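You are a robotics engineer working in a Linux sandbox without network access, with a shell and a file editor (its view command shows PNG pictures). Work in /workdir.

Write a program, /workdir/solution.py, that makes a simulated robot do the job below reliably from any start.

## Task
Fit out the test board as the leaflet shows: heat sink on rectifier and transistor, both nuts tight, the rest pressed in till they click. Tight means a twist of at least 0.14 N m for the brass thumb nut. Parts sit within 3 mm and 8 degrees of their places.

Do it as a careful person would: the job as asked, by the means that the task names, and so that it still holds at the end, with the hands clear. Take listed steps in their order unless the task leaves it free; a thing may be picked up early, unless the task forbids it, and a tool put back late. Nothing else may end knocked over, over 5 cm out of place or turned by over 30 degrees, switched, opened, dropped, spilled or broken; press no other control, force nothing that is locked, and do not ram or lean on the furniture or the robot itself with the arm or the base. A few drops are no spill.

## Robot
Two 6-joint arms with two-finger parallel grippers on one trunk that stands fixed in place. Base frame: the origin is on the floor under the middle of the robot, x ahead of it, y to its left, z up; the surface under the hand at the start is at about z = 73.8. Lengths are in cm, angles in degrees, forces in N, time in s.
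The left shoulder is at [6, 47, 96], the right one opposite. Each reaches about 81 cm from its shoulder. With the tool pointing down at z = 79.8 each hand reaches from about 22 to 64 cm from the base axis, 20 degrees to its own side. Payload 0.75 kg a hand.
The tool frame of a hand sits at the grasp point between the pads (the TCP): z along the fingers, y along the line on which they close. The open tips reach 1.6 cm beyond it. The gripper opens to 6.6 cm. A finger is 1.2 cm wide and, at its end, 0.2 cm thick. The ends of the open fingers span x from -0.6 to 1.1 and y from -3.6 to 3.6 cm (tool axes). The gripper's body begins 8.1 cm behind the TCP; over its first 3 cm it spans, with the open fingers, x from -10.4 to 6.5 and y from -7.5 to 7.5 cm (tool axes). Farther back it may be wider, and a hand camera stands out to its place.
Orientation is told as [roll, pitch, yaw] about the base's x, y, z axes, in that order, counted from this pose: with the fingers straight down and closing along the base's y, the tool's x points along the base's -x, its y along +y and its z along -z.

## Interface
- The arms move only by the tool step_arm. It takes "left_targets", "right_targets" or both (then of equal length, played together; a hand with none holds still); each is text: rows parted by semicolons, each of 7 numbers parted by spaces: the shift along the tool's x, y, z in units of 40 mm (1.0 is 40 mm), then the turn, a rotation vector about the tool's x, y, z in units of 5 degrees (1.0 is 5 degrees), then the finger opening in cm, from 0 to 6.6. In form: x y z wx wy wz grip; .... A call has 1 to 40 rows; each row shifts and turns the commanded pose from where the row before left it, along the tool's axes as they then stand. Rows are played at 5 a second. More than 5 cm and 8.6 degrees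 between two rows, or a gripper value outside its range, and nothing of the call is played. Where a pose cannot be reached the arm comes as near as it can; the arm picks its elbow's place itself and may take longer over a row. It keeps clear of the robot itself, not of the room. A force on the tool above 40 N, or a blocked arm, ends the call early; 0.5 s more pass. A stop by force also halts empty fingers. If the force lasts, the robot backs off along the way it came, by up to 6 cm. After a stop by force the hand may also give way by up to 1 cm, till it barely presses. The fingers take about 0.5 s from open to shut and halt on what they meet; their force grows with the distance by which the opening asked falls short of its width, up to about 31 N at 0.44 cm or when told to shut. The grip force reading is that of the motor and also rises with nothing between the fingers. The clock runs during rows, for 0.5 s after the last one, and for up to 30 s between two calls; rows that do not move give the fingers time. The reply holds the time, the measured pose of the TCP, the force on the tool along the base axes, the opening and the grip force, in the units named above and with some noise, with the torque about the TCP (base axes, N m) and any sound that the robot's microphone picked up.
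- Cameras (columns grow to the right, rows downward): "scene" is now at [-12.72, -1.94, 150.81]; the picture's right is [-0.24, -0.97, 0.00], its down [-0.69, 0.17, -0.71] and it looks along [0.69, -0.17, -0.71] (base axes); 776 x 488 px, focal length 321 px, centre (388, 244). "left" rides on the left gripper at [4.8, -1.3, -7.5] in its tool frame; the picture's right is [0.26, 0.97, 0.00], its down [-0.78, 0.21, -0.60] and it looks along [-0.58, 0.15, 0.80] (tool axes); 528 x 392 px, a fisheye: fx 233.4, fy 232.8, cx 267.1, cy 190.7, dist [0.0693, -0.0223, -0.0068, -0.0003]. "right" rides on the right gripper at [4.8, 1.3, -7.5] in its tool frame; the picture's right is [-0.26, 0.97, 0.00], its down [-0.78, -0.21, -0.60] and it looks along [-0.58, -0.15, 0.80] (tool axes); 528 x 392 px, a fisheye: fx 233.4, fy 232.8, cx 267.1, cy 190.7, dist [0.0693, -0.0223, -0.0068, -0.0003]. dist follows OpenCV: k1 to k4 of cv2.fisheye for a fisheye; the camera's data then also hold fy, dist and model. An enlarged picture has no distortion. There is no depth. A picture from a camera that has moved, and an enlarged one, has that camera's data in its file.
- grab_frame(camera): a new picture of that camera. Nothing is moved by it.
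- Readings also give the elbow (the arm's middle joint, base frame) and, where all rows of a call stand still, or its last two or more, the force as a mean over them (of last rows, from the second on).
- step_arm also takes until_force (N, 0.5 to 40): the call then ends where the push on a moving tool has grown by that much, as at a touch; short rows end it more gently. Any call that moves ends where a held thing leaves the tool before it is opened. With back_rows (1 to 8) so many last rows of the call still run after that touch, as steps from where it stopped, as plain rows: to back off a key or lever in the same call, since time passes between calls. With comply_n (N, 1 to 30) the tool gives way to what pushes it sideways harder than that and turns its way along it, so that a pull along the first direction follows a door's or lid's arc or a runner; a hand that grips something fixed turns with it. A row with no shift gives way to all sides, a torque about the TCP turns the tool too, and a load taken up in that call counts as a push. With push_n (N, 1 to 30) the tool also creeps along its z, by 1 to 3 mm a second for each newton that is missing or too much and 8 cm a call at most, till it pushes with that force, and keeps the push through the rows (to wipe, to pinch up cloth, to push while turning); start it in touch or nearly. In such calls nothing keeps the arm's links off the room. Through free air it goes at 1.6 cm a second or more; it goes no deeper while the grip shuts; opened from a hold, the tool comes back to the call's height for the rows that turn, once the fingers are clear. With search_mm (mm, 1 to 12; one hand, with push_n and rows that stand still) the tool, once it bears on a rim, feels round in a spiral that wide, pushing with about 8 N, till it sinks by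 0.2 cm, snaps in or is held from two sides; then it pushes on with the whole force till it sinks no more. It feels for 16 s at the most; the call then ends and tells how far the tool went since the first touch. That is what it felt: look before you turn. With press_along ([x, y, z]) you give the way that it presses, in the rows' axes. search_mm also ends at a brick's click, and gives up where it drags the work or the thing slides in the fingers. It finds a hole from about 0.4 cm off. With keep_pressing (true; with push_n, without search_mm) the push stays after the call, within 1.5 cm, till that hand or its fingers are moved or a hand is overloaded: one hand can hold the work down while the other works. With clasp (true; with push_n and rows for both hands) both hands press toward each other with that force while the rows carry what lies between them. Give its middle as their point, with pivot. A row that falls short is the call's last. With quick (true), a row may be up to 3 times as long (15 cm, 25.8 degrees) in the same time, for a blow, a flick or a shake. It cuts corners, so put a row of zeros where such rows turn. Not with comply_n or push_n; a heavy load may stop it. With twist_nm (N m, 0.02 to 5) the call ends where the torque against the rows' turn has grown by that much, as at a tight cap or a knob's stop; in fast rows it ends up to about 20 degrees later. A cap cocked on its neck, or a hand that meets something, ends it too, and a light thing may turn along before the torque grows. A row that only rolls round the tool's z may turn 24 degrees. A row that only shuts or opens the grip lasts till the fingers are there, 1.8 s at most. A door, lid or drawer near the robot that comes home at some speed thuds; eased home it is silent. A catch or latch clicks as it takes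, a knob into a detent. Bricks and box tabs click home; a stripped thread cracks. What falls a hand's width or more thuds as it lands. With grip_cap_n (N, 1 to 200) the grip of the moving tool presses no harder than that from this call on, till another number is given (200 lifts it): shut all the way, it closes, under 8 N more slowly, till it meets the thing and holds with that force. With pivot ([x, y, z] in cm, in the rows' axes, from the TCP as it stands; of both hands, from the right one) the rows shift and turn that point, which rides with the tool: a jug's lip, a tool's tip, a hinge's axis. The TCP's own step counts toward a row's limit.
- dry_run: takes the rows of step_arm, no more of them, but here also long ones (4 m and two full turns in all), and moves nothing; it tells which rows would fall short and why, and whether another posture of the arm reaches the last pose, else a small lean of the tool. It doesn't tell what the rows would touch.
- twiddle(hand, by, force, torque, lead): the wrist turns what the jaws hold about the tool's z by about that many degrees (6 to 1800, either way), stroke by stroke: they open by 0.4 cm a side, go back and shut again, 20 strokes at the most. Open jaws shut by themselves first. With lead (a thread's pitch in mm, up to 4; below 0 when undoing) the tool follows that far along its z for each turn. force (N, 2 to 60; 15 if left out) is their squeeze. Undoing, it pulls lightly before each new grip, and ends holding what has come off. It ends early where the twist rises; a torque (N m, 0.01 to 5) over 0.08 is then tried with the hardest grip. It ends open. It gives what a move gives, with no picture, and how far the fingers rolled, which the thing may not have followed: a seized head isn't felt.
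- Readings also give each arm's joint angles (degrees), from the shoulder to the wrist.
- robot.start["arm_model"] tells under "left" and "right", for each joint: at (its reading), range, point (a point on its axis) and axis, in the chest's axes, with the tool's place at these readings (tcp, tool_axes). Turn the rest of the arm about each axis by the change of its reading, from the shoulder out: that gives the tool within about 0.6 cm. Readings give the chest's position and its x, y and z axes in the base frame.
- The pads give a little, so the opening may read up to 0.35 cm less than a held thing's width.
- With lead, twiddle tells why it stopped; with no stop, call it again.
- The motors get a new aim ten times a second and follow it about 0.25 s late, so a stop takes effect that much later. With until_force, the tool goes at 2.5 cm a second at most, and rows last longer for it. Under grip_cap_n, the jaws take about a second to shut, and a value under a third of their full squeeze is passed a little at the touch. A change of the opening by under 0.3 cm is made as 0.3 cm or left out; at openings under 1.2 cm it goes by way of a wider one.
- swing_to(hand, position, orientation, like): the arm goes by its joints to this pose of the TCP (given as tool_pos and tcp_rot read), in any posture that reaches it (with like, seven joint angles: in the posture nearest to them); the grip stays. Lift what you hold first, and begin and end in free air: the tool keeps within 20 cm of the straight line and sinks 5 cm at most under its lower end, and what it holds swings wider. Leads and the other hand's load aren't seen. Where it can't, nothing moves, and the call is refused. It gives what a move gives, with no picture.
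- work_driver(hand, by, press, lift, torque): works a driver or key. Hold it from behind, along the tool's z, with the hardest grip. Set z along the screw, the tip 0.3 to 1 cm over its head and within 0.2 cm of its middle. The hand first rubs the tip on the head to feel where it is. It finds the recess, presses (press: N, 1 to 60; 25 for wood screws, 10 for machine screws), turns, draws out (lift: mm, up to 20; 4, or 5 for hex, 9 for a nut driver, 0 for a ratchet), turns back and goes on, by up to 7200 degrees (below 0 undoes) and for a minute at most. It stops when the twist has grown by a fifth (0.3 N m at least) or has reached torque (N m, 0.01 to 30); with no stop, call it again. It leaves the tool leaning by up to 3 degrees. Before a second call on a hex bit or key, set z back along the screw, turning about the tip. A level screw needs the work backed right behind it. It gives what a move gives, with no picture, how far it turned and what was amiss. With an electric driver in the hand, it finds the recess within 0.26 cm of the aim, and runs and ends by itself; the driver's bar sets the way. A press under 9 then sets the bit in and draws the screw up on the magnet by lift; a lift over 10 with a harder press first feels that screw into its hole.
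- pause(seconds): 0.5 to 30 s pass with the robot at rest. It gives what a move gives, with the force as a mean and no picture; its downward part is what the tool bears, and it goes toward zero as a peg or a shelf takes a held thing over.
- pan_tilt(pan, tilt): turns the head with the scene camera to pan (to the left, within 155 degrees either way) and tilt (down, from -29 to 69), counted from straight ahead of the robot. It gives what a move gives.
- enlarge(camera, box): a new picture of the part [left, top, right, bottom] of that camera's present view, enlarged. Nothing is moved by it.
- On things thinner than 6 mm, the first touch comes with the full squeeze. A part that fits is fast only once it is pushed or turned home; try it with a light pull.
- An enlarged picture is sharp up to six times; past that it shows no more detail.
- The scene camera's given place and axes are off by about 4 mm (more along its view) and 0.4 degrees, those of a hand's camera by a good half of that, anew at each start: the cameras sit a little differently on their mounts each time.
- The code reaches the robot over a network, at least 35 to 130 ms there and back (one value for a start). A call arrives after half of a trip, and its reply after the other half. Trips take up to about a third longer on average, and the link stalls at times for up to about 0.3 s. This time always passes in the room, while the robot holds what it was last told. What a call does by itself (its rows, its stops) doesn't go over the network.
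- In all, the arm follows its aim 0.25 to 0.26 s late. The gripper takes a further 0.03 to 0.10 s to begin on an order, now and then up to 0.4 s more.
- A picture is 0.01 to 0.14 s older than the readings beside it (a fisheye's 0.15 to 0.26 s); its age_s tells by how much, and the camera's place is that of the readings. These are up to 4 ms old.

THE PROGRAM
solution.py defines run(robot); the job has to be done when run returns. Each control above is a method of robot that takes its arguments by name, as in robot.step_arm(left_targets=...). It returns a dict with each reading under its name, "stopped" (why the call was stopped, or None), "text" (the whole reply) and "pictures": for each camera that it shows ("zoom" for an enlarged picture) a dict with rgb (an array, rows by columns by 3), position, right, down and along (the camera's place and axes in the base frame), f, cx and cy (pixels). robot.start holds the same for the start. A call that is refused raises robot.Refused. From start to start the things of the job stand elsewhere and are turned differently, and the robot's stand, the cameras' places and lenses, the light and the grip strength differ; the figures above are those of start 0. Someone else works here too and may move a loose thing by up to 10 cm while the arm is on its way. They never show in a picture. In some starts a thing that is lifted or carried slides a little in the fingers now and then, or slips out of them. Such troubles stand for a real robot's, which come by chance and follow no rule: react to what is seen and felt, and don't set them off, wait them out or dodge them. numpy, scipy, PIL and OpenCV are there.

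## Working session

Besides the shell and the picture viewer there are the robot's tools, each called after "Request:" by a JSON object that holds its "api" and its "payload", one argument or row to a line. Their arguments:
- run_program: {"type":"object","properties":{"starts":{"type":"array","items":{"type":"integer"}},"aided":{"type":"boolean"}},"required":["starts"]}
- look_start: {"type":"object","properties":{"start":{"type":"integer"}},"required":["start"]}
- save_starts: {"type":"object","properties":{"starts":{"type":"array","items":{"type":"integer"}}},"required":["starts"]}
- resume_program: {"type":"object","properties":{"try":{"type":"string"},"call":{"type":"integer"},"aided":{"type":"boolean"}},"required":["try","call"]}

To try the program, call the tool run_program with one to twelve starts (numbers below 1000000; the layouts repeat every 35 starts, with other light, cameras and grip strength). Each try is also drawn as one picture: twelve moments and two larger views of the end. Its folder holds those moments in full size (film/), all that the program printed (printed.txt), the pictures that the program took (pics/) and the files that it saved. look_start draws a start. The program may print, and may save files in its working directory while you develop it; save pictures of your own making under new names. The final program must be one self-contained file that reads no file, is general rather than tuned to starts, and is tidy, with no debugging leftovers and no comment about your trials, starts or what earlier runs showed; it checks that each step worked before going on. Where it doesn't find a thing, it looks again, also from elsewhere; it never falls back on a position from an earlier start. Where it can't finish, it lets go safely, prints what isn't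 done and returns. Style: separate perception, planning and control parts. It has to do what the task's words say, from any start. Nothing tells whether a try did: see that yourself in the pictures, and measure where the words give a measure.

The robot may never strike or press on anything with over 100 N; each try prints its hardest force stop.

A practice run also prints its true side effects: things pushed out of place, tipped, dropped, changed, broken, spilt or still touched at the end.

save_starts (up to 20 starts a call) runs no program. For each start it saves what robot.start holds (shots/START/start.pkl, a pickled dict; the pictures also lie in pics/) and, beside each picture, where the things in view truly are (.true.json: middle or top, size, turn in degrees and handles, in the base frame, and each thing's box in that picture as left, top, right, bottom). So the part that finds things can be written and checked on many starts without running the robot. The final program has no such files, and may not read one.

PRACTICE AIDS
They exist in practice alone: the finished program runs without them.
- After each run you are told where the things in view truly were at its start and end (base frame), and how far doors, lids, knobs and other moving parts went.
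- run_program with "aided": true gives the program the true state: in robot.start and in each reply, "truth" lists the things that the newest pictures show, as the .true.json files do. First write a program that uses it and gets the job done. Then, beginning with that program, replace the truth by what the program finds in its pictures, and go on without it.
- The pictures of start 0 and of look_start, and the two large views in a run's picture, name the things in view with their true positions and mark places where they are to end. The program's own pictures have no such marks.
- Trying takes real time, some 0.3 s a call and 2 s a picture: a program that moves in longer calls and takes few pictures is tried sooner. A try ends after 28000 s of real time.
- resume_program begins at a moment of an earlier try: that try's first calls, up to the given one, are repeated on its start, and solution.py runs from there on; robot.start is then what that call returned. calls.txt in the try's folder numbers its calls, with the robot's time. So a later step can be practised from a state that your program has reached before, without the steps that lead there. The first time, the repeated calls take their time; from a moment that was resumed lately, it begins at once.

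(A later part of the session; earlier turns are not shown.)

```bash
cd /workdir; cat src/c_models.py src/d_view.py src/e_kin.py
```

```text
# =============================================================================================
# Models: the gripper, the parts and the board
# =============================================================================================

TIP = np.array([0.28, 0.0, 1.6])
TIP_HALF_WIDTH = 0.44
FULL_OPENING = 6.6
CAMERA_PLACES = {"left": (4.77, -1.27, -7.5), "right": (4.77, 1.27, -7.5)}


def prism(sections):
    """Solid through rectangles, each given as (z, x from, x to, y from, y to)."""
    return Solid([(x, y, z) for z, x0, x1, y0, y1 in sections for x in (x0, x1) for y in (y0, y1)])


def finger(side):
    """A shut finger in the tool frame: blade, knuckle and carriage."""
    end, waist = (1.6, -0.16, 0.72, 0.0, 0.18), (-4.1, -2.4, 2.0, 0.5, 2.4)
    pieces = ([end, waist], [waist, (-5.2, -2.9, 3.1, 0.6, 2.6), (-6.5, -2.9, 3.1, 0.7, 2.6)],
              [(-6.5, -2.1, 2.1, 0.7, 2.6), (-8.3, -2.1, 2.1, 0.7, 2.6)])
    return [prism([(z, x0, x1, side * y0, side * y1) for z, x0, x1, y0, y1 in piece]) for piece in pieces]


FINGERS = {side: finger(side) for side in (-1, 1)}
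PALM = [prism([(-8.1, -2.2, 2.2, -7.6, 7.6), (-11.0, -2.2, 2.2, -7.6, 7.6)]),
        prism([(-11.0, -3.0, 3.0, -3.0, 3.0), (-23.0, -3.0, 3.0, -3.0, 3.0)]),
        prism([(-9.5, -10.4, -5.0, -2.4, 2.4), (-11.7, -11.3, -2.0, -2.4, 2.4), (-14.0, -8.5, -2.0, -2.4, 2.4)])]
LENS = prism([(-7.0, 4.6, 5.8, -2.3, 2.3), (-8.2, 2.0, 6.6, -2.6, 2.6), (-9.4, 2.0, 6.0, -2.6, 2.6)])

BLACK, GREY, BROWN = (45, 45, 45), (180, 180, 180), (150, 80, 45)
BRASS, ORANGE, YELLOW = (200, 140, 25), (240, 145, 45), (250, 215, 50)
PURPLE, BLUE, TEAL, RED = (140, 65, 180), (55, 110, 210), (50, 180, 170), (230, 65, 55)
SPOTS = np.array(list(itertools.product((-0.62, 0.0, 0.62), repeat=3)))


class Kind:
    """A kind of part, with its origin in the middle of its foot, z up and x along its length.

    folds tells how many turns about z leave it the same (0: any). Each grip gives the point midway
    between two spots that can be pinched, the x and y from there to one of them, and how much it is shunned.
    """

    def __init__(self, name, size, solids, folds, grips, drawn=None, lines=()):
        self.name, self.size, self.solids, self.folds, self.grips = name, np.array(size, float), solids, folds, grips
        self.shape = Shape(drawn or solids, lines, 0.2 if drawn else 0.12)
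        self.coarse = Shape(solids, lines, 0.3 if drawn else 0.25)
        self.colour = max(solids, key=lambda solid: (solid.colour != BLACK, solid.hull.volume)).colour
        self.lid = name.endswith("can")
        self.marked = len(solids) == 1 and name != "nut"
        self.bleed = {BLACK: 0.2, GREY: 0.0}.get(self.colour, 0.7)
        self.spots = [solid.middle + (solid.corners.max(0) - solid.middle) * SPOTS for solid in solids]
        self.corners = np.vstack([solid.corners for solid in solids])
        self.middle, self.span = UP * size[2] / 2, norm(size)
        count = folds or 24
        self.alike = np.array([pose(turn("z", 360 * i / count)) for i in range(count)])
        self.upended = pose(turn("x", 180), 2 * self.middle)

    def nearest_like(self, T, other):
        """Of the poses that look the same as T, the one turned most like another."""
        relative = T[:3, :3].T @ other[:3, :3]
        angle = math.degrees(math.atan2(relative[1, 0] - relative[0, 1], relative[0, 0] + relative[1, 1]))
        step = 360 / self.folds if self.folds else 1e-3
        return T @ pose(turn("z", round(angle / step) * step))

    def levelled(self, T):
        """A round part's pose spun about its axis till its x is level."""
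        return T if self.folds else T @ pose(turn("z", math.degrees(math.atan2(-T[2, 0], T[2, 1]))))

    def coloured_spots(self, eye):
        """Colour of each solid, with those spots inside it that no solid of another colour hides."""
        for solid, spots in zip(self.solids, self.spots):
            for other in self.solids:
                if other.colour != solid.colour:
                    spots = spots[~other.hides(spots, eye)]
            yield solid.colour, spots


def hole_lines(diameter, at):
    rim = circle(diameter, 12)
    return [(a + at, b + at, UP, -unit(a + b), RIDGE) for a, b in zip(rim, np.roll(rim, -1, 0))]


def heat_sink():
    plate = block((13.4, 3.6, 0.4), UP * 0.2, GREY)
    fins = [block((5.0, 0.22, 2.1), (0, y, 1.45), GREY) for y in np.linspace(-1.7, 1.7, 8)]
    holes = hole_lines(0.6, (-5.6, 0, 0.4)) + hole_lines(0.6, (5.6, 0, 0.4))
    return Kind("heat sink", (13.4, 3.6, 2.5), [plate, block((5.0, 3.6, 2.1), UP * 1.45, GREY)], 2,
                box_grips(1.3, 5.0, 3.6), [plate] + fins, holes)


def box_grips(height, length, width, cost=0.0):
    """Grips on a box's faces, and on opposite upright edges."""
    at, x, y = UP * height, length / 2, width / 2
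    return [(at, x, 0.0, cost), (at, 0.0, y, cost), (at, x - 0.03, y - 0.03, cost + 1.2),
            (at, x - 0.03, 0.03 - y, cost + 1.2)]


def box_kind(name, size, colour, height, folds=2, more_grips=()):
    return Kind(name, size, [block(size, UP * size[2] / 2, colour, 0.08)], folds,
                box_grips(height, *size[:2]) + list(more_grips))


def flat_kind(name, size, colour, folds):
    """A low box that needs no push, so it may also be held high up and near one side."""
    x, y = size[0] / 2, size[1] / 2
    aside = [grip for k in (-1, 1) for grip in (((0, k * (y - 0.42), 1.0), x, 0.0, 0.6),
                                                ((k * (x - 0.42), 0, 1.0), 0.0, y, 0.6))]
    return box_kind(name, size, colour, 0.8, folds, box_grips(1.05, *size[:2], 0.3) + aside)


def can_kind(name, diameter, height, colour, grip_height):
    return Kind(name, (diameter, diameter, height), [drum(diameter, height, UP * height / 2, colour, radius=0.05)], 0,
                [(UP * grip_height, diameter / 2, 0.0, 0.0)])


KINDS = {kind.name: kind for kind in (
    flat_kind("rectifier", (2.8, 2.8, 1.2), BROWN, 4),
    flat_kind("transistor", (3.6, 2.4, 1.2), BLACK, 2),
    heat_sink(),
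    can_kind("nut", 2.1, 1.2, BRASS, 0.75),
    Kind("transformer", (2.4, 2.2, 2.6), [block((2.4, 2.2, 0.8), UP * 0.4, BLACK, 0.05),
                                          block((2.44, 0.84, 1.8), UP * 1.7, BLACK, 0.03),
                                          block((1.68, 2.2, 1.56), UP * 1.6, ORANGE, 0.3)], 2,
         [(UP * 1.6, 1.2, 0.0, 0.0), (UP * 1.55, 0.0, 1.1, 0.1)]),
    box_kind("grey capacitor", (3.6, 2.2, 3.0), GREY, 1.7),
    box_kind("black capacitor", (3.6, 1.6, 2.6), BLACK, 1.55),
    Kind("choke", (3.2, 2.0, 3.8), [block((3.2, 2.0, 0.8), UP * 0.4, BLACK, 0.1),
                                    drum(2.8, 1.42, UP * 2.3, ORANGE, "y", 0.15)], 2,
         [(UP * 2.3, 1.5, 0.0, 0.0), (UP * 3.0, 0.0, 0.75, 0.3)] + box_grips(2.3, 3.0, 1.5)[2:]),
    can_kind("purple can", 1.25, 2.1, PURPLE, 1.3),
    can_kind("blue can", 1.6, 2.6, BLUE, 1.5),
    box_kind("relay", (2.1, 1.7, 2.0), TEAL, 1.3),
    box_kind("yellow capacitor", (2.6, 1.3, 2.1), YELLOW, 1.3),
    can_kind("buzzer", 1.5, 1.5, BLACK, 1.05),
    Kind("control card", (4.4, 1.0, 3.4), [block((4.4, 1.0, 0.8), UP * 0.4, BLUE),
                                           block((4.4, 0.28, 2.6), UP * 2.1, BLUE),
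                                           block((2.2, 0.2, 0.9), (0, -0.24, 2.06), BLACK)], 1,
         [(UP * 1.25, 2.2, 0.0, 0.0), (UP * 2.7, 0.0, 0.15, 0.3)]),
    box_kind("fuse carrier", (3.0, 1.2, 1.8), RED, 1.2),
)}

# What the leaflet shows: the number of the step, the kind of part, its place on the board, and how it is fixed.
LAID, SCREWED, CLICKED = "laid", "screwed", "clicked"
LEAFLET = (
    (2, "rectifier", (-5.4, 6.0, 0.0), LAID),
    (2, "transistor", (-1.0, 6.0, 0.0), LAID),
    (3, "heat sink", (-3.0, 6.0, 1.2), LAID),
    (4, "nut", (-8.6, 6.0, 1.6), SCREWED),
    (4, "nut", (2.6, 6.0, 1.6), SCREWED),
    (5, "choke", (8.0, 6.0, 0.0), CLICKED),
    (5, "transformer", (8.2, 1.2, 0.0), CLICKED),
    (5, "grey capacitor", (3.0, 1.2, 0.0), CLICKED),
    (5, "black capacitor", (-2.4, 1.2, 0.0), CLICKED),
    (5, "black capacitor", (-7.6, 1.2, 0.0), CLICKED),
    (6, "purple can", (8.4, -2.8, 0.0), CLICKED),
    (6, "blue can", (4.7, -2.8, 0.0), CLICKED),
    (6, "blue can", (1.0, -2.8, 0.0), CLICKED),
    (6, "relay", (-3.4, -2.8, 0.0), CLICKED),
    (6, "yellow capacitor", (-8.0, -2.8, 0.0), CLICKED),
    (7, "buzzer", (6.0, -6.2, 0.0), CLICKED),
    (7, "control card", (-1.0, -6.2, 0.0), CLICKED),
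    (7, "fuse carrier", (-7.6, -6.2, 0.0), CLICKED),
)
TABLE_HEIGHT, FLOOR_GUESS = 73.8, 73.72
BOARD_HEIGHT = 75.56
BOARD_FRAME = (23.6, 19.1)
WALL, STUD_DIAMETER, STUD_HEIGHT = 0.32, 0.5, 2.6


class Place:
    """Where a part belongs, in the board's frame: x to the right, y to the back, z up from its face."""

    def __init__(self, step, name, at, fixing):
        self.step, self.kind, self.at, self.fixing = step, KINDS[name], np.array(at), fixing
        self.pose = pose(None, at)
        self.wall_height = 0.0 if at[2] else 0.36 if fixing == LAID else 0.59
        self.entry = self.wall_height or STUD_HEIGHT - at[2]

    def rim(self, out, height):
        """Corners of the part's outline, widened by out, at a height over the board."""
        size = self.kind.size
        if self.kind.folds == 0:
            corners = circle(size[0] + 2 * out, 24)
        else:
            corners = np.array([[-1, -1, 0], [1, -1, 0], [1, 1, 0], [-1, 1, 0]]) * (size / 2 + out)
        return corners + self.at + UP * height

    def wall_lines(self):
        """Outer top edges of the socket's white wall."""
        corners = self.rim(WALL, self.wall_height)
        return [(a, b, UP, unit(np.cross(b - a, UP)), GRADED) for a, b in zip(corners, np.roll(corners, -1, 0))]

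    def wall(self):
        return Solid(np.vstack([self.rim(WALL, 0.0), self.rim(WALL, self.wall_height)]))


PLACES = list(itertools.starmap(Place, LEAFLET))
SOCKETS = [place for place in PLACES if place.wall_height]
BOARD_SHAPE = Shape([], [line for place in SOCKETS for line in place.wall_lines()], 0.2)


class Part:
    """A part and its pose when last seen, with the close views of it there and how sure it is which end is its top."""

    def __init__(self, kind, T, sureness=0.0):
        self.kind, self.pose, self.sureness = kind, T, sureness
        self.views = []
        self.place = None

    @property
    def centre(self):
        return apply(self.pose, self.kind.middle)

    @property
    def corners(self):
        return apply(self.pose, self.kind.corners)


def resting_poses(kind):
    """The ways a part can rest on a level top at z = 0 with its middle over the origin, lowest first."""
    hull = Solid(kind.corners)
    ways = {}
    for down in (-UP, (0, 1, 0), (0, -1, 0), UP, (1, 0, 0), (-1, 0, 0)):
        towards = hull.planes[:, :3] @ down
        facing = hull.planes[towards > 0.9]
        normal = facing[np.argmax((facing[:, :3] @ kind.middle + facing[:, 3]) / (facing[:, :3] @ down)), :3]
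        normal = np.array(down, float) if kind.folds == 0 else normal
        if any(angle_between(T[:3, :3] @ normal, other) < 10 for other in ways for T in kind.alike):
            continue
        rot = Rotation.align_vectors([-UP], [normal])[0].as_matrix()
        middle = rot @ kind.middle
        ways[tuple(normal)] = pose(rot, (-middle[0], -middle[1], -(kind.corners @ rot[2]).min()))
    return sorted(ways.values(), key=lambda T: round(apply(T, kind.middle)[2], 1))


def ways_to_lie(kind):
    """Resting poses at all headings, without those that would look the same, and whether each is a usual one."""
    count = 12 * math.ceil(norm(kind.size[:2]) / 1.9)
    ways = {}
    for rest, heading in itertools.product(RESTS[kind], np.arange(count) * 360 / count):
        T = pose(turn("z", heading)) @ rest
        looks = [np.r_[corners.mean(0), np.cov(corners.T).ravel(), (corners[:, :2] ** 4).mean() * (kind.folds > 0)]
                 for corners in (apply(T, solid.corners) for solid in kind.solids)]
        usual = rest[2, 2] > 0.9 or rest is RESTS[kind][0]
        ways.setdefault(tuple(np.round(np.ravel(looks) + 1e-6, 3)), (T, usual))
    return list(ways.values())


RESTS = {kind: resting_poses(kind) for kind in KINDS.values()}
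WAYS_TO_LIE = {kind: ways_to_lie(kind) for kind in KINDS.values()}
STUDS = [place.at * (1, 1, 0) for place in PLACES if place.fixing == SCREWED]
BOARD_BODIES = ([block((*BOARD_FRAME, 2.0), -UP)] + [place.wall() for place in SOCKETS]
                + [drum(STUD_DIAMETER, STUD_HEIGHT, at + UP * STUD_HEIGHT / 2) for at in STUDS])
DECK_FRONT, DECK_HEIGHT = 19.0, 86.0
CLUTTER_BEHIND, CLUTTER_SLOPE, CLUTTER_HEIGHT = 12.5, 1.7, 104.0

# =============================================================================================
# Perception: pictures, and fitting a shape's edges to them
# =============================================================================================

def sample(image, pixels):
    """Interpolated colours at an array of (column, row) places."""
    flat = np.asarray(pixels, np.float32).reshape(-1, 2)
    count = len(flat)
    flat = np.vstack([flat, np.zeros((-count % 256 + 256 * (count == 0), 2), np.float32)]).reshape(-1, 256, 2)
    values = cv2.remap(image, flat, None, cv2.INTER_LINEAR, borderMode=cv2.BORDER_REPLICATE)
    return values.reshape(-1, *image.shape[2:])[:count].reshape(*np.shape(pixels)[:-1], *image.shape[2:])


def camera_pose(picture):
    left, _, right = np.linalg.svd(np.column_stack([picture[k] for k in ("right", "down", "along")]))
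    return pose(left @ right, picture["position"])


class View:
    """A picture with its lens and the camera's pose, and the bodies known to stand in its way.

    reading is what the robot told of that pose: joint angles for a hand, the pose itself for the head.
    """

    def __init__(self, picture, camera="scene", reading=None):
        self.image = cv2.GaussianBlur(picture["rgb"].astype(np.float32), (0, 0), 0.7)
        self.pose = camera_pose(picture)
        self.camera, self.reading = camera, self.pose if reading is None else reading
        self.focal = np.array([picture["f"], picture.get("fy", picture["f"])], float)
        self.centre = np.array([picture["cx"], picture["cy"]], float) - 0.5
        self.bend = np.array(picture["dist"], float) if picture.get("model") == "fisheye" else None
        self.size = np.array(self.image.shape[1::-1])
        self.blockers = []

    @property
    def eye(self):
        return self.pose[:3, 3]

    def within(self, frame):
        """The same view, told in another frame."""
        other, back = copy.copy(self), inverse(frame)
        other.pose = back @ self.pose
        other.blockers = [(back @ T, solids, grow) for T, solids, grow in self.blockers]
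        return other

    def behind(self, bodies, point, radius):
        """The same view with those of some more bodies in its way that may hide a ball around a point.

        Each body is given by its pose, its solids and a margin.
        """
        other, ray = copy.copy(self), unit(point - self.eye)
        other.blockers, distance = list(self.blockers), norm(point - self.eye)
        for T, solids, grow in bodies:
            offsets = apply(T, [solid.middle for solid in solids]) - self.eye
            along = np.clip(offsets @ ray, 0, distance)
            gaps = np.linalg.norm(offsets - along[:, None] * ray, axis=1) - radius * along / distance
            near = [solid for solid, gap in zip(solids, gaps) if gap < solid.reach + grow]
            other.blockers += [(T, near, grow)] if near else []
        return other

    def project(self, points):
        local = (np.asarray(points, float) - self.eye) @ self.pose[:3, :3]
        if self.bend is None:
            return self.centre + self.focal * local[..., :2] / np.maximum(local[..., 2:], 1e-3)
        off = np.maximum(np.linalg.norm(local[..., :2], axis=-1, keepdims=True), 1e-9)
        angle = np.minimum(np.arctan2(off, local[..., 2:]), 1.45)
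        angle = angle * np.polyval(np.r_[self.bend[::-1], 1.0], angle ** 2)
        return self.centre + self.focal * local[..., :2] / off * angle

    def shows(self, points, border=3):
        """Which points fall inside the picture with no known body in front."""
        points = np.atleast_2d(points)
        pixels = self.project(points)
        inside = ((pixels > border) & (pixels < self.size - 1 - border)).all(1)
        inside &= unit(points - self.eye) @ self.pose[:3, 2] > (0.2 if self.bend is None else 0.6)
        inside[inside] = self.unblocked(points[inside])
        return inside

    def unblocked(self, points):
        free = np.ones(len(points), bool)
        for T, solids, grow in self.blockers:
            back = inverse(T)
            local, eye = apply(back, points), apply(back, self.eye)
            for solid in solids:
                free[free] = ~solid.hides(local[free], eye, -grow)
        return free


class EdgeSearch:
    """Colour steps found across the edges that a shape, at a given pose, would show in a view."""

    def __init__(self, view, shape, T, reach):
        index, points, across, outline = shape.seen_from(apply(inverse(T), view.eye))
        world = apply(T, points)
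        keep = view.shows(world) if len(world) else np.zeros(0, bool)
        self.view, self.index, self.points, self.outline = view, index[keep], points[keep], outline[keep]
        world, across = world[keep], across[keep] @ T[:3, :3].T
        self.pixels = view.project(world)
        along = (view.project(world + 0.01 * shape.tangents[self.index] @ T[:3, :3].T) - self.pixels) / 0.01
        outward = (view.project(world + 0.01 * across) - self.pixels) / 0.01
        self.normals = unit(along)[:, ::-1] * [1, -1]
        self.scale = (self.normals * outward).sum(1)
        self.normals *= np.where(self.scale < 0, -1.0, 1.0)[:, None]
        self.scale = np.maximum(np.abs(self.scale), 1.0)
        self.lengths = shape.lengths[self.index] * np.linalg.norm(along, axis=1) / self.scale
        self.blur = shape.radii[self.index] * np.where(self.outline, 0.25, 0.6)
        self.stride = np.maximum(0.7, self.scale * reach / 18)
        self.offsets = np.arange(-21, 22) * self.stride[:, None]
        line = self.pixels[:, None] + self.offsets[..., None] * self.normals[:, None]
        side = unit(along)[:, None] * np.clip(0.04 * self.scale, 0.8, 3.0)[:, None, None]
        self.colours = sum(sample(view.image, line + k * side) for k in (-1, 0, 1)) / 3
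        tones = np.log(self.colours + 25.0)
        steps = np.zeros_like(tones)
        steps[:, 2:-2] = (tones[:, :-4] + 2 * tones[:, 1:-3] - 2 * tones[:, 3:-1] - tones[:, 4:]) / 3
        self.strength = np.linalg.norm(steps, axis=2)
        graded = shape.graded[self.index]
        drop = np.zeros_like(self.strength)
        drop[:, 1:-1] = (self.colours[:, :-2, 0] - self.colours[:, 2:, 0]) / 160
        self.strength[graded] = np.maximum(drop[graded], 0)

    def nearest(self, reach):
        """For each point the offset (pixels) of the likeliest step, and how clear it is (0 to 1)."""
        s = self.strength
        peak = np.zeros_like(s, bool)
        peak[:, 3:-3] = (s[:, 3:-3] >= s[:, 2:-4]) & (s[:, 3:-3] > s[:, 4:-2])
        width = np.maximum(self.scale * reach * 0.6, 1.0)[:, None]
        merit = peak * s / (s + 0.15) * np.exp(-0.5 * (self.offsets / width) ** 2)
        rows, best = np.arange(len(s)), np.clip(merit.argmax(1), 1, s.shape[1] - 2)
        a, b, c = s[rows, best - 1], s[rows, best], s[rows, best + 1]
        fraction = np.clip(0.5 * (a - c) / np.minimum(a - 2 * b + c, -1e-6), -0.5, 0.5)
        clear = (merit[rows, best] > 0) * b ** 2 / (b ** 2 + 0.06 ** 2)
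        return self.offsets[rows, best] + fraction * self.stride, clear


class Fit:
    """A pose fitted to pictures: support is the share of the visible edge length that was found."""

    def __init__(self, T, prior, support=0.0, length=0.0, information=np.zeros((6, 6))):
        self.pose, self.support, self.length, self.information = T, support, length, information
        self.covariance = np.linalg.inv(prior + 0.3 * information)


def fit_shape(views, shape, T, spread, reaches=(0.3, 0.2, 0.12, 0.08, 0.05, 0.05), expected=None, pivot=None):
    """Moves a shape till its edges lie on colour steps.

    spread holds the six standard deviations (cm, degrees) by which the pose may differ from the
    expected one, turning about a pivot; reaches are the widths searched, round by round.
    """
    expected = T if expected is None else expected
    at_pivot = np.eye(6)
    if pivot is not None:
        at_pivot[:3, 3:] = np.radians(np.cross(np.eye(3), pivot - expected[:3, 3])).T
    prior = at_pivot.T @ np.diag(1.0 / np.asarray(spread, float) ** 2) @ at_pivot
    result = Fit(T, prior)
    for reach in reaches:
        found = []
        for view in views:
            search = EdgeSearch(view, shape, T, reach)
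            offset, clear = search.nearest(reach)
            found.append((search, search.pixels + offset[:, None] * search.normals, clear))
        length = sum(search.lengths.sum() for search, _, _ in found)
        if length < 0.5:
            return Fit(T, prior)
        for _ in range(3):
            information, pull, support = np.zeros((6, 6)), np.zeros(6), 0.0
            for search, targets, clear in found:
                world = apply(T, search.points)
                pixels = search.view.project(world)
                miss = ((targets - pixels) * search.normals).sum(1) / search.scale
                slope = np.column_stack([((search.view.project(world + 0.01 * axis) - pixels) * search.normals).sum(1)
                                         for axis in np.eye(3)]) / (0.01 * search.scale[:, None])
                rows = np.hstack([slope, np.radians(np.cross(world - T[:3, 3], slope))])
                noise = np.hypot(np.maximum(0.012, 0.35 / search.scale), search.blur)
                trust = clear * search.lengths / (1 + (miss / np.maximum(reach / 3, 1.5 * noise)) ** 2) ** 2
                information += rows.T @ (rows * (trust / noise ** 2)[:, None])
                pull += rows.T @ (trust / noise ** 2 * miss)
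                support += (clear * search.lengths * (np.abs(miss) < np.maximum(0.045, 3 * noise))).sum()
            T = nudged(T, np.linalg.solve(information + prior, pull + prior @ difference(expected, T)))
        result = Fit(T, prior, support / length, length, information)
    return result


# =============================================================================================
# Models: arm kinematics
# =============================================================================================

HANDS = ("left", "right")
TOOL_DOWN = np.diag([-1.0, 1.0, -1.0])


def tool_pose(position, roll_pitch_yaw):
    return pose(Rotation.from_euler("xyz", roll_pitch_yaw, degrees=True).as_matrix() @ TOOL_DOWN, position)


class Chain:
    """One arm: waist, shoulder, elbow, forearm roll, wrist pitch and wrist roll.

    Joint angles are counted as they are read; zeros holds what the true angles have more.
    """

    def __init__(self, model, chest):
        self.zeros = np.zeros(6)
        points = np.array(model["point"])
        self.shoulder = points[1] + chest
        self.sense = model["axis"][0][2]
        self.upper = norm(points[3] - points[1])
        self.fore = norm(points[5] - points[3])
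        self.hand = norm(np.array(model["tcp"]) - points[5])
        elbow = points[3] - points[1]
        azimuth = math.radians(self.sense * model["at"][0])
        outward = elbow[0] * math.cos(azimuth) + elbow[1] * math.sin(azimuth)
        self.crank = math.degrees(math.atan2(outward, elbow[2])) - model["at"][1]
        self.low, self.high = np.delete(np.array(model["range"], float), 2, axis=0).T
        self.low[2:5], self.high[3] = (self.crank + 4.0, -150.0, 8.0), 150.0

    def frames(self, q):
        """Tool pose, and a point and the axis of each joint."""
        s, q = self.sense, q + self.zeros
        waist = turn("z", s * q[0])
        elbow = self.shoulder + self.upper * (waist @ turn("y", q[1] + self.crank))[:, 2]
        fore = waist @ turn("y", q[1] + q[2])
        wrist = elbow + self.fore * fore[:, 2]
        rolled = fore @ turn("z", s * q[3])
        rot = rolled @ turn("y", q[4]) @ turn("z", s * q[5])
        points = np.array([self.shoulder, self.shoulder, elbow, wrist, wrist, wrist])
        axes = np.array([s * UP, waist[:, 1], waist[:, 1], s * fore[:, 2], rolled[:, 1], s * rot[:, 2]])
        return pose(rot, wrist + self.hand * rot[:, 2]), points, axes

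    def forward(self, q):
        return self.frames(q)[0]

    def jacobian(self, q, point=None):
        """Shift (cm) of a point on the tool and turn (degrees) per degree of each joint."""
        T, points, axes = self.frames(q)
        point = T[:3, 3] if point is None else point
        return np.vstack([np.radians(np.cross(axes, point - points)).T, axes.T])

    def posture(self, T):
        """Joint angles for tool poses, with the wrist bent down and whatever the limits; nan if too far."""
        x, y, z = np.moveaxis(T[..., :3, 3] - self.hand * T[..., :3, 2] - self.shoulder, -1, 0)
        bend = (x * x + y * y + z * z - self.upper ** 2 - self.fore ** 2) / (2 * self.upper * self.fore)
        bend = np.arccos(np.where(np.abs(bend) < 1, bend, np.nan))
        upper = np.arctan2(np.hypot(x, y), z) - np.arctan2(self.fore * np.sin(bend),
                                                           self.upper + self.fore * np.cos(bend))
        azimuth = np.arctan2(y, x)
        ca, sa, cf, sf = (f(angle)[..., None] for angle in (azimuth, upper + bend) for f in (np.cos, np.sin))
        outward = ca * T[..., 0, :3] + sa * T[..., 1, :3]
        sideways = ca * T[..., 1, :3] - sa * T[..., 0, :3]
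        under, ahead = cf * outward - sf * T[..., 2, :3], sf * outward + cf * T[..., 2, :3]
        s, crank = self.sense, math.radians(self.crank)
        q = np.stack([s * azimuth, upper - crank, bend + crank, s * np.arctan2(sideways[..., 2], under[..., 2]),
                      np.arccos(np.clip(ahead[..., 2], -1, 1)), s * np.arctan2(ahead[..., 1], -ahead[..., 0])], -1)
        return wrapped(np.degrees(q) - self.zeros)

    def room(self, q):
        """Degrees from the nearest joint limit; far below zero where there is no posture."""
        return np.nan_to_num(np.minimum(q - self.low, self.high - q).min(-1), nan=-99.0)

    def solve(self, T, room=0.0):
        """Joint angles at least so far within the limits; None if there are none."""
        q = self.posture(T)
        return q if self.room(q) >= room else None

    def eased(self, q):
        """A posture short of the shoulder's limit with the fingertips where q has them and the tool turned a little."""
        excess, goal = q[1] + 0.4 - self.high[1], self.forward(q)
        weights = np.array([50.0, 50.0, 50.0, 1.0, 1.0, 1.0])
        for count in range(3 * (excess > 0)):
            q = q - np.eye(6)[1] * excess * (count == 0)
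            T = self.forward(q)
            miss = np.r_[apply(goal, TIP) - apply(T, TIP), difference(goal, T)[3:]]
            rows = self.jacobian(q, apply(T, TIP)) * weights[:, None] * (np.arange(6) != 1)
            q = q + np.linalg.lstsq(rows, miss * weights, rcond=None)[0]
        return q

    def joints(self, T, rounded):
        """Joint angles from a reading of the tool's pose and the coarser readings of the joints."""
        weights = 1 / np.array([0.01, 0.01, 0.01, 0.04, 0.04, 0.04])
        rows = np.vstack([self.jacobian(rounded) * weights[:, None], np.eye(6) / 0.05])
        miss = np.r_[difference(T, self.forward(rounded)) * weights, np.zeros(6)]
        return rounded + np.linalg.lstsq(rows, miss, rcond=None)[0]

    def torques(self, q, force, twist=0.0):
        """What the joints must give (N m) for the fingertips to push down with a force and twist clockwise."""
        rows = self.jacobian(q, apply(self.forward(q), TIP))
        return -np.degrees(rows[2]) * force / 100 - rows[5] * twist

    def weight(self, q):
        """Torque (N m) of the arm's own weight about each joint."""
        T, points, axes = self.frames(q)
        elbow, wrist = points[2], points[3]
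        masses = ((0.79, 2, 0.3 * self.shoulder + 0.7 * elbow), (0.73, 3, 0.38 * elbow + 0.62 * wrist),
                  (0.12, 5, wrist + 4.7 * T[:3, 2]), (0.6, 6, wrist + 10.5 * T[:3, 2] - 2.4 * T[:3, 0]))
        torque = np.zeros(6)
        for mass, joints, centre in masses:
            lever = centre - points[:joints]
            torque[:joints] += 0.0981 * mass * (axes[:joints, 1] * lever[:, 0] - axes[:joints, 0] * lever[:, 1])
        return torque
```

```bash
cd /workdir; cat src/f_rig.py src/g_find.py
```

```text
# =============================================================================================
# Perception: calibration of arms and cameras against the board
# =============================================================================================

def read_joints(reply, hand):
    return np.delete(np.array(reply[hand + "_joint angles"], float), 2)


def read_tool(reply, hand):
    return tool_pose(reply[hand + "_tool_pos"], reply[hand + "_tcp_rot"])


class Rig:
    """The board's pose and the errors of joint zeros and camera mounts that explain all views of it."""

    SLOTS = {"board": slice(0, 6), "scene": slice(6, 12), "left": slice(12, 18), "right": slice(18, 24)}
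    ZEROS = {"left": slice(24, 30), "right": slice(30, 36)}
    BASES = {"left": slice(36, 39), "right": slice(39, 42)}
    SPREAD = np.r_[5, 5, 0.02, 0.02, 0.02, 5, [0.3] * 3, [0.3] * 3, [0.13, 0.13, 0.13, 0.2, 0.2, 0.2] * 2,
                   [1.0, 0.6, 0.7, 3.0, 3.0, 3.0] * 2, [0.1] * 6]
    SLACK = np.array([0.04, 0.05, 0.06, 0.15, 0.15, 0.3])

    def __init__(self, start):
        chest = np.array(start["chest position"], float)
        self.nominal = {hand: Chain(start["arm_model"][hand], chest) for hand in HANDS}
        self.chains = {hand: Chain(start["arm_model"][hand], chest) for hand in HANDS}
        self.mounts = {hand: pose(read_tool(start, hand)[:3, :3].T @ camera_pose(start["pictures"][hand])[:3, :3],
                                  CAMERA_PLACES[hand]) for hand in HANDS}
        self.errors = np.zeros(len(self.SPREAD))
        self.first_guess = None
        self.sightings = []

    @property
    def board(self):
        return nudged(self.first_guess, self.errors[self.SLOTS["board"]])

    def mount(self, hand):
        return nudged(self.mounts[hand], self.errors[self.SLOTS[hand]])

    def camera(self, name, reading):
        """True pose of a camera."""
        if name == "scene":
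            return reading @ nudged(np.eye(4), self.errors[self.SLOTS["scene"]])
        return self.chains[name].forward(reading) @ self.mount(name)

    def view(self, picture, name, joints=None):
        """A picture as a view from where the camera truly is; a hand's camera needs its arm's joint readings."""
        view = View(picture, name, joints)
        view.pose = self.camera(name, view.reading)
        return view

    def add(self, view, fit):
        """Takes in a fit of the board to a view."""
        spread = np.linalg.inv(0.15 * fit.information + np.eye(6) * 1e-3)
        spread += np.diag([0.015, 0.015, 0.015, 0.06, 0.06, 0.04]) ** 2
        if view.camera != "scene":
            slack = self.chains[view.camera].jacobian(view.reading, fit.pose[:3, 3]) * self.SLACK
            spread += slack @ slack.T
        whiten = np.linalg.inv(np.linalg.cholesky(spread))
        self.sightings.append((view.camera, view.reading, inverse(view.pose) @ fit.pose, whiten))

    def misfit(self, sighting):
        """Whitened disagreement of a sighting with the estimate, and its change with each error."""
        name, reading, relative, whiten = sighting
        camera = self.camera(name, reading)
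        seen = camera @ relative
        slope = np.zeros((6, len(self.SPREAD)))
        slope[:, self.SLOTS["board"]] = -np.eye(6)
        axes = reading[:3, :3] if name == "scene" else self.chains[name].forward(reading)[:3, :3]
        swing = np.radians(np.cross(axes.T, seen[:3, 3] - camera[:3, 3])).T
        slope[:, self.SLOTS[name]] = np.block([[axes, swing], [np.zeros((3, 3)), axes]])
        if name != "scene":
            slope[:, self.ZEROS[name]] = self.chains[name].jacobian(reading, seen[:3, 3])
            slope[:3, self.BASES[name]] = np.eye(3)
        return whiten @ difference(seen, self.board), whiten @ slope

    def solve(self, rounds=4):
        """Updates the estimate; sightings that disagree with the rest count for little."""
        for count in range(rounds):
            normal, pull = np.diag(self.SPREAD ** -2.0), -self.errors / self.SPREAD ** 2
            for miss, slope in map(self.misfit, self.sightings):
                trust = 1.0 if count == 0 and len(self.sightings) < 12 else 1 / (1 + miss @ miss / 30)
                normal += trust * slope.T @ slope
                pull -= trust * slope.T @ miss
            self.errors += np.linalg.solve(normal, pull)
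            self.correct_chains()

    def correct_chains(self):
        for hand, chain in self.chains.items():
            chain.zeros = self.errors[self.ZEROS[hand]]
            chain.shoulder = self.nominal[hand].shoulder + self.errors[self.BASES[hand]]


def rectified(view, T, size, scale):
    """What a view shows of the plane z = 0 of a frame, around its origin, and where it shows it."""
    xs, ys = np.meshgrid(*[(np.arange(round(length * scale)) - round(length * scale) / 2) / scale for length in size])
    points = apply(T, np.stack([xs, ys, np.zeros_like(xs)], -1))
    shown = view.shows(points[::4, ::4].reshape(-1, 3)).reshape(points[::4, ::4].shape[:2])
    return sample(view.image, view.project(points)), cv2.resize(shown.astype(np.float32), xs.shape[::-1])


def search_board(view, T, leeway, angles):
    """Slides and turns the pattern of white socket walls on green to where it best matches a view."""
    scale, size = 8, np.array([24.0, 20.0])
    image, shown = rectified(view, shifted(T, UP * 0.5), size + 2 * np.asarray(leeway), scale)
    red, green, blue = np.ascontiguousarray(image.transpose(2, 0, 1))
    thin = np.clip(cv2.morphologyEx(red, cv2.MORPH_TOPHAT, np.ones((7, 7))) / 100, 0, 1)
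    walls = thin * shown * cv2.dilate(((green > 1.3 * red) & (green > 1.1 * blue)).astype(np.uint8), np.ones((7, 7)))
    walls = cv2.GaussianBlur(walls, (0, 0), 1.5) - cv2.GaussianBlur(walls, (0, 0), 6)
    best = None
    for angle in angles:
        pattern = np.zeros((size[::-1] * scale).astype(int), np.float32)
        for place in SOCKETS:
            corners = (place.rim(0.17, 0.0) @ turn("z", angle).T)[:, :2] + size / 2
            cv2.polylines(pattern, [np.int32(corners * scale * 16)], True, 1, 2, cv2.LINE_8, 4)
        _, score, _, at = cv2.minMaxLoc(cv2.matchTemplate(walls, pattern, cv2.TM_CCORR))
        if best is None or score > best[0]:
            best = score, angle, np.array(at) / scale - leeway
    return T @ pose(turn("z", best[1]), (*best[2], 0.0))

# =============================================================================================
# Perception: finding parts
# =============================================================================================

def ramp(value, low, high):
    return np.clip((value - low) / (high - low), 0, 1)


class Features:
    """Edge directions and colour likeness of a view, at a coarse scale around a point.

    lenience is the share of a match's score that doesn't depend on colour, which glare can spoil.
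    """

    PIXELS_PER_CM, PAD = 16, 150

    def __init__(self, view, point, lenience=0.15):
        self.view, self.lenience = view, lenience
        self.zoom = min(1.0, self.PIXELS_PER_CM * norm(point - view.eye) / view.focal[0])
        image = cv2.resize(view.image, None, fx=self.zoom, fy=self.zoom, interpolation=cv2.INTER_AREA)
        tones = np.log(image + 25.0)
        gx, gy = (cv2.Sobel(tones, cv2.CV_32F, dx, 1 - dx, scale=1 / 8) for dx in (1, 0))
        xx, yy, xy = (cv2.GaussianBlur(product.sum(2), (0, 0), 1.0) for product in (gx * gx, gy * gy, gx * gy))
        self.stride = image.shape[1] + 2 * self.PAD
        edges = (xx - yy + 2j * xy) / (xx + yy + 0.02 ** 2)
        self.edges, self.busy = self.padded(edges), self.padded(cv2.blur(np.abs(edges) ** 2, (71, 71)))
        self.hue, saturation, self.value = cv2.split(cv2.cvtColor(image, cv2.COLOR_RGB2HSV))
        self.saturation = saturation * self.value / (self.value + 15)
        self.likenesses = {}

    def padded(self, image):
        return np.pad(image, self.PAD).ravel()

    def likeness(self, colour):
        """How well each pixel could be of that colour, in whatever light."""
        if colour not in self.likenesses:
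            hue, saturation, value = cv2.cvtColor(np.float32([[colour]]), cv2.COLOR_RGB2HSV)[0, 0]
            if saturation > 0.2:
                like = np.exp(-0.5 * (wrapped(self.hue - hue) / 13) ** 2) * ramp(self.saturation / saturation, 0.3, 0.7)
            else:
                like = ramp(self.value, 150, 95) if value < 100 else ramp(self.value, 45, 90)
                like = like * ramp(self.saturation, 0.35, 0.2)
            self.likenesses[colour] = self.padded(like.astype(np.float32))
        return self.likenesses[colour]

    def places(self, points):
        """Where points lie in the padded maps."""
        pixels = np.clip(self.view.project(points), 0, self.view.size - 1)
        return np.rint((pixels + 0.5) * self.zoom - 0.5 + self.PAD).astype(int) @ (1, self.stride)

    def match(self, kind, T, centres):
        """How well a part turned like T, with its middle at each of the centres, explains the picture."""
        view, centre = self.view, apply(T, kind.middle)
        eye, origin = apply(inverse(T), view.eye), view.project(centre)
        bases = self.places(centres)

        def gathered(image, points):
            offsets = np.rint((view.project(points) - origin) * self.zoom).clip(2 - self.PAD, self.PAD - 2)
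            return image[(offsets.astype(int) @ (1, self.stride))[:, None] + bases]

        index, points, across, outline = kind.coarse.seen_from(eye)
        points = apply(T, points)
        free = view.unblocked(points)
        if free.sum() < 8:
            return np.zeros(len(centres))
        index, points, across, outline = index[free], points[free], across[free], outline[free]
        along = (view.project(points + 0.01 * kind.coarse.tangents[index] @ T[:3, :3].T) - view.project(points))
        along = along @ (1, -1j)
        weights = kind.coarse.lengths[index] * np.abs(along) * np.where(outline, 1.0, 0.5)
        phases = -along ** 2 / np.maximum(np.abs(along), 1e-9) ** 2
        edges = ((weights * phases / weights.sum()).astype(np.complex64) @ gathered(self.edges, points)).real
        inside, count = 0.0, 1e-6
        for colour, spots in kind.coloured_spots(eye):
            spots = apply(T, spots)
            likes = gathered(self.likeness(colour), spots[view.unblocked(spots)])
            inside, count = inside + likes.sum(0), count + len(likes)
        ring = (points + 0.25 * across @ T[:3, :3].T)[outline][::2]
        outside = gathered(self.likeness(kind.colour), ring).sum(0) / max(len(ring), 1)
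        colouring = self.lenience + (1 - self.lenience) * inside / count
        return np.maximum(edges, 0) * colouring * (1 - kind.bleed * outside)


def grid(reach, step, axes=np.eye(3)[:2]):
    """Shifts within a square around nothing, along two axes."""
    steps = np.arange(-round(reach / step), round(reach / step) + 1) * step
    return np.array(list(itertools.product(steps, repeat=2))) @ axes


def best_matches(features, kind, poses, shifts, count=1, apart=0.4):
    """The best among shifted copies of some poses, with their scores; no two lie close together."""
    centres = apply(poses[0], kind.middle) + shifts
    scores = np.array([features.match(kind, T, apply(T, kind.middle) + shifts) for T in poses])
    best, found = scores.max(0), []
    while len(found) < count and best.max() > 0:
        i = best.argmax()
        found.append((shifted(poses[scores[:, i].argmax()], shifts[i]), best[i]))
        best[np.linalg.norm(centres - centres[i], axis=1) < apart] = 0
    return found


def turned(T, point, axis, angles):
    """Copies of a pose turned about a line through a point."""
    return [pose(None, point) @ pose(from_rotvec(axis * angle)) @ shifted(T, -point) for angle in angles]


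def marking(features, kind, T, normal):
    """Evidence that a face of a part bears print or a lid: from -1 (plain) over 0 (not seen well) to 1."""
    view, axis = features.view, int(np.abs(normal).argmax())
    spans = kind.size * ((0.75, 0.55, 0.6) if kind.folds else (0.45, 0.45, 0.45))
    steps = [np.arange(-span / 2, span / 2, 0.04) for span in np.delete(spans, axis)]
    plane = np.stack(np.meshgrid(*steps), -1) @ np.delete(np.eye(3), axis, 0)
    points = apply(T, plane + kind.middle + normal * kind.size / 2)
    ray = view.eye - points.mean((0, 1))
    facing = unit(ray) @ T[:3, :3] @ normal
    if facing < 0.15 or view.shows(points[::3, ::3].reshape(-1, 3)).mean() < 0.9:
        return 0.0
    sharpness = ramp(facing * view.focal[0] / norm(ray), 4, 14) * ramp(facing, 0.15, 0.4)
    colours = sample(view.image, view.project(points))
    if kind.lid:
        paleness = (colours.min(-1) + 10) / (colours.max(-1) + 10)
        return float(sharpness * np.clip((paleness.mean() - 0.62) / 0.12, -1, 1))
    tones = cv2.GaussianBlur(np.log(colours + 25.0), (0, 0), 0.8)
    texture = np.sqrt(((tones - cv2.GaussianBlur(tones, (0, 0), 4.0)) ** 2).mean())
    return float(sharpness * np.clip((texture - 0.027) / 0.012, -1, 1))


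class Sighting:
    """A part fitted to a picture, turned so that the end with the mark is its top.

    sureness tells how clearly the picture shows which end that is.
    """

    def __init__(self, features, kind, fit):
        self.kind, self.pose, self.support = kind, fit.pose, fit.support
        self.centre = apply(fit.pose, kind.middle)
        self.merit = features.match(kind, fit.pose, self.centre[None])[0] * fit.support
        self.sureness = 0.0 if kind.marked else 9.0
        if kind.marked and self.merit > 0.1:
            self.sureness = marking(features, kind, fit.pose, UP) - marking(features, kind, fit.pose, -UP)
            if self.sureness < 0:
                self.pose, self.sureness = fit.pose @ kind.upended, -self.sureness
            if kind.folds:
                sides = max(marking(features, kind, fit.pose, np.array([0.0, k, 0.0])) for k in (-1, 1))
                self.merit *= 1 - 0.4 * max(sides, 0.0)
            self.merit *= 1 - 0.4 * min(self.sureness, 1.0) * (self.pose[2, 2] < -0.7)
        elif kind.name == "nut" and self.pose[2, 2] < 0:
            self.pose = fit.pose @ kind.upended


def refined(features, kind, T, reach=0.4, rise=0.12):
    """The sighting of a part that lies near T, in about the same way."""
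    poses = turned(T, apply(T, kind.middle), UP, (0, -4, 4, -8, 8))
    starts = [start for start, _ in best_matches(features, kind, poses, grid(reach, 0.08), 2, 0.25)] or [T]
    fits = [fit_shape([features.view], kind.shape, start, (1, 1, rise, 3, 3, 8), (0.25, 0.18, 0.12, 0.08, 0.05),
                      pivot=apply(start, kind.middle)) for start in starts]
    return max((Sighting(features, kind, fit) for fit in fits), key=lambda sighting: sighting.merit)


def candidates(features, kind, spots, height, anyhow):
    """Rough poses, with their scores, at which a part may rest on a level top near some spots."""
    centres = np.c_[spots, np.full(len(spots), height + kind.size.min() / 2)]
    likeness = features.likeness(kind.colour)
    keep = np.max([likeness[features.places(centres + by)] for by in grid(0.5, 0.5)[::2]], 0) > 0.5
    keep &= features.busy[features.places(centres)] > 0.05
    if not keep.any():
        return []
    anchor = centres[keep].mean(0)
    poses = [shifted(T, np.r_[anchor[:2], height]) for T, usual in WAYS_TO_LIE[kind] if usual or anyhow]
    return best_matches(features, kind, poses, centres[keep] - anchor, 3, 1.5)


def search_area(pictures, kind, low, high, allowed, height, anyhow, count=6):
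    """The best sightings of a kind of part in the features of some pictures, at allowed spots between two corners."""
    found = []
    for window in itertools.product(*(np.array_split(np.arange(a, b, 0.22), math.ceil((b - a) / 10))
                                      for a, b in zip(low, high))):
        spots = np.stack(np.meshgrid(*window), -1).reshape(-1, 2)
        spots = spots[allowed(spots)]
        above = np.c_[spots, np.full(len(spots), height + 1.0)]
        features = max(pictures, key=lambda f: sum(f.view.shows(above[::23], border).sum() for border in (5, 25, 50)))
        spots = spots[features.view.shows(above, 8)]
        if len(spots):
            found += [(score, T, features) for T, score in candidates(features, kind, spots, height, anyhow)]
    sightings, tried = [], []
    for score, T, features in sorted(found, key=lambda entry: -entry[0]):
        centre = apply(T, kind.middle)
        if score > 0.15 and len(tried) < count and all(norm(centre - other) > 1.2 for other in tried):
            tried.append(centre)
            sightings.append(refined(features, kind, T))
    return sightings


def examined(features, kind, T, height, thorough):
    """The best sighting near a pose in a close view; thorough also tries other ways to lie, and leaning."""
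    best, centre = refined(features, kind, T, 1.0), apply(T, kind.middle)
    if not thorough:
        return best
    ways = {}
    for way, _ in WAYS_TO_LIE[kind]:
        ways.setdefault(tuple(np.round(way[2, :3], 2)), []).append(shifted(way, np.r_[centre[:2], height]))
    for poses in ways.values():
        for start, _ in best_matches(features, kind, poses, grid(1.6, 0.16)):
            other = refined(features, kind, start, 0.2)
            best = other if other.merit > 1.1 * best.merit else best
    if best.support < 0.85:
        leaning = [T for heading in range(0, 180, 30) for T in
                   turned(best.pose, best.centre, turn("z", heading)[0], (-16, -8, 8, 16))]
        leaning = [shifted(T, UP * (height - apply(T, kind.corners)[:, 2].min())) for T in leaning]
        for start, _ in best_matches(features, kind, leaning, grid(0.8, 0.08), 2, 0.2):
            other = refined(features, kind, start, 0.2, 0.3)
            best = other if other.merit > 1.15 * best.merit else best
    return best


def found_in_hand(view, kind, grip):
    """The fit of a held part, searched around the pose it had; the view and the poses are told in the tool's frame."""
    def fitted(start):
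        return fit_shape([view], kind.shape, start, (0.12, 0.2, 0.12, 0.6, 2.5, 1.5), pivot=TIP)

    best = fitted(grip)
    if best.support < 0.75:
        features = Features(view, apply(grip, kind.middle), 0.5)
        poses = turned(grip, TIP, np.eye(3)[1], range(-40, 41, 4))
        for start, _ in best_matches(features, kind, poses, grid(0.9, 0.06, np.eye(3)[[0, 2]]), 3, 0.3):
            other = fitted(start)
            best = other if other.support > best.support + 0.1 else best
    return best
```

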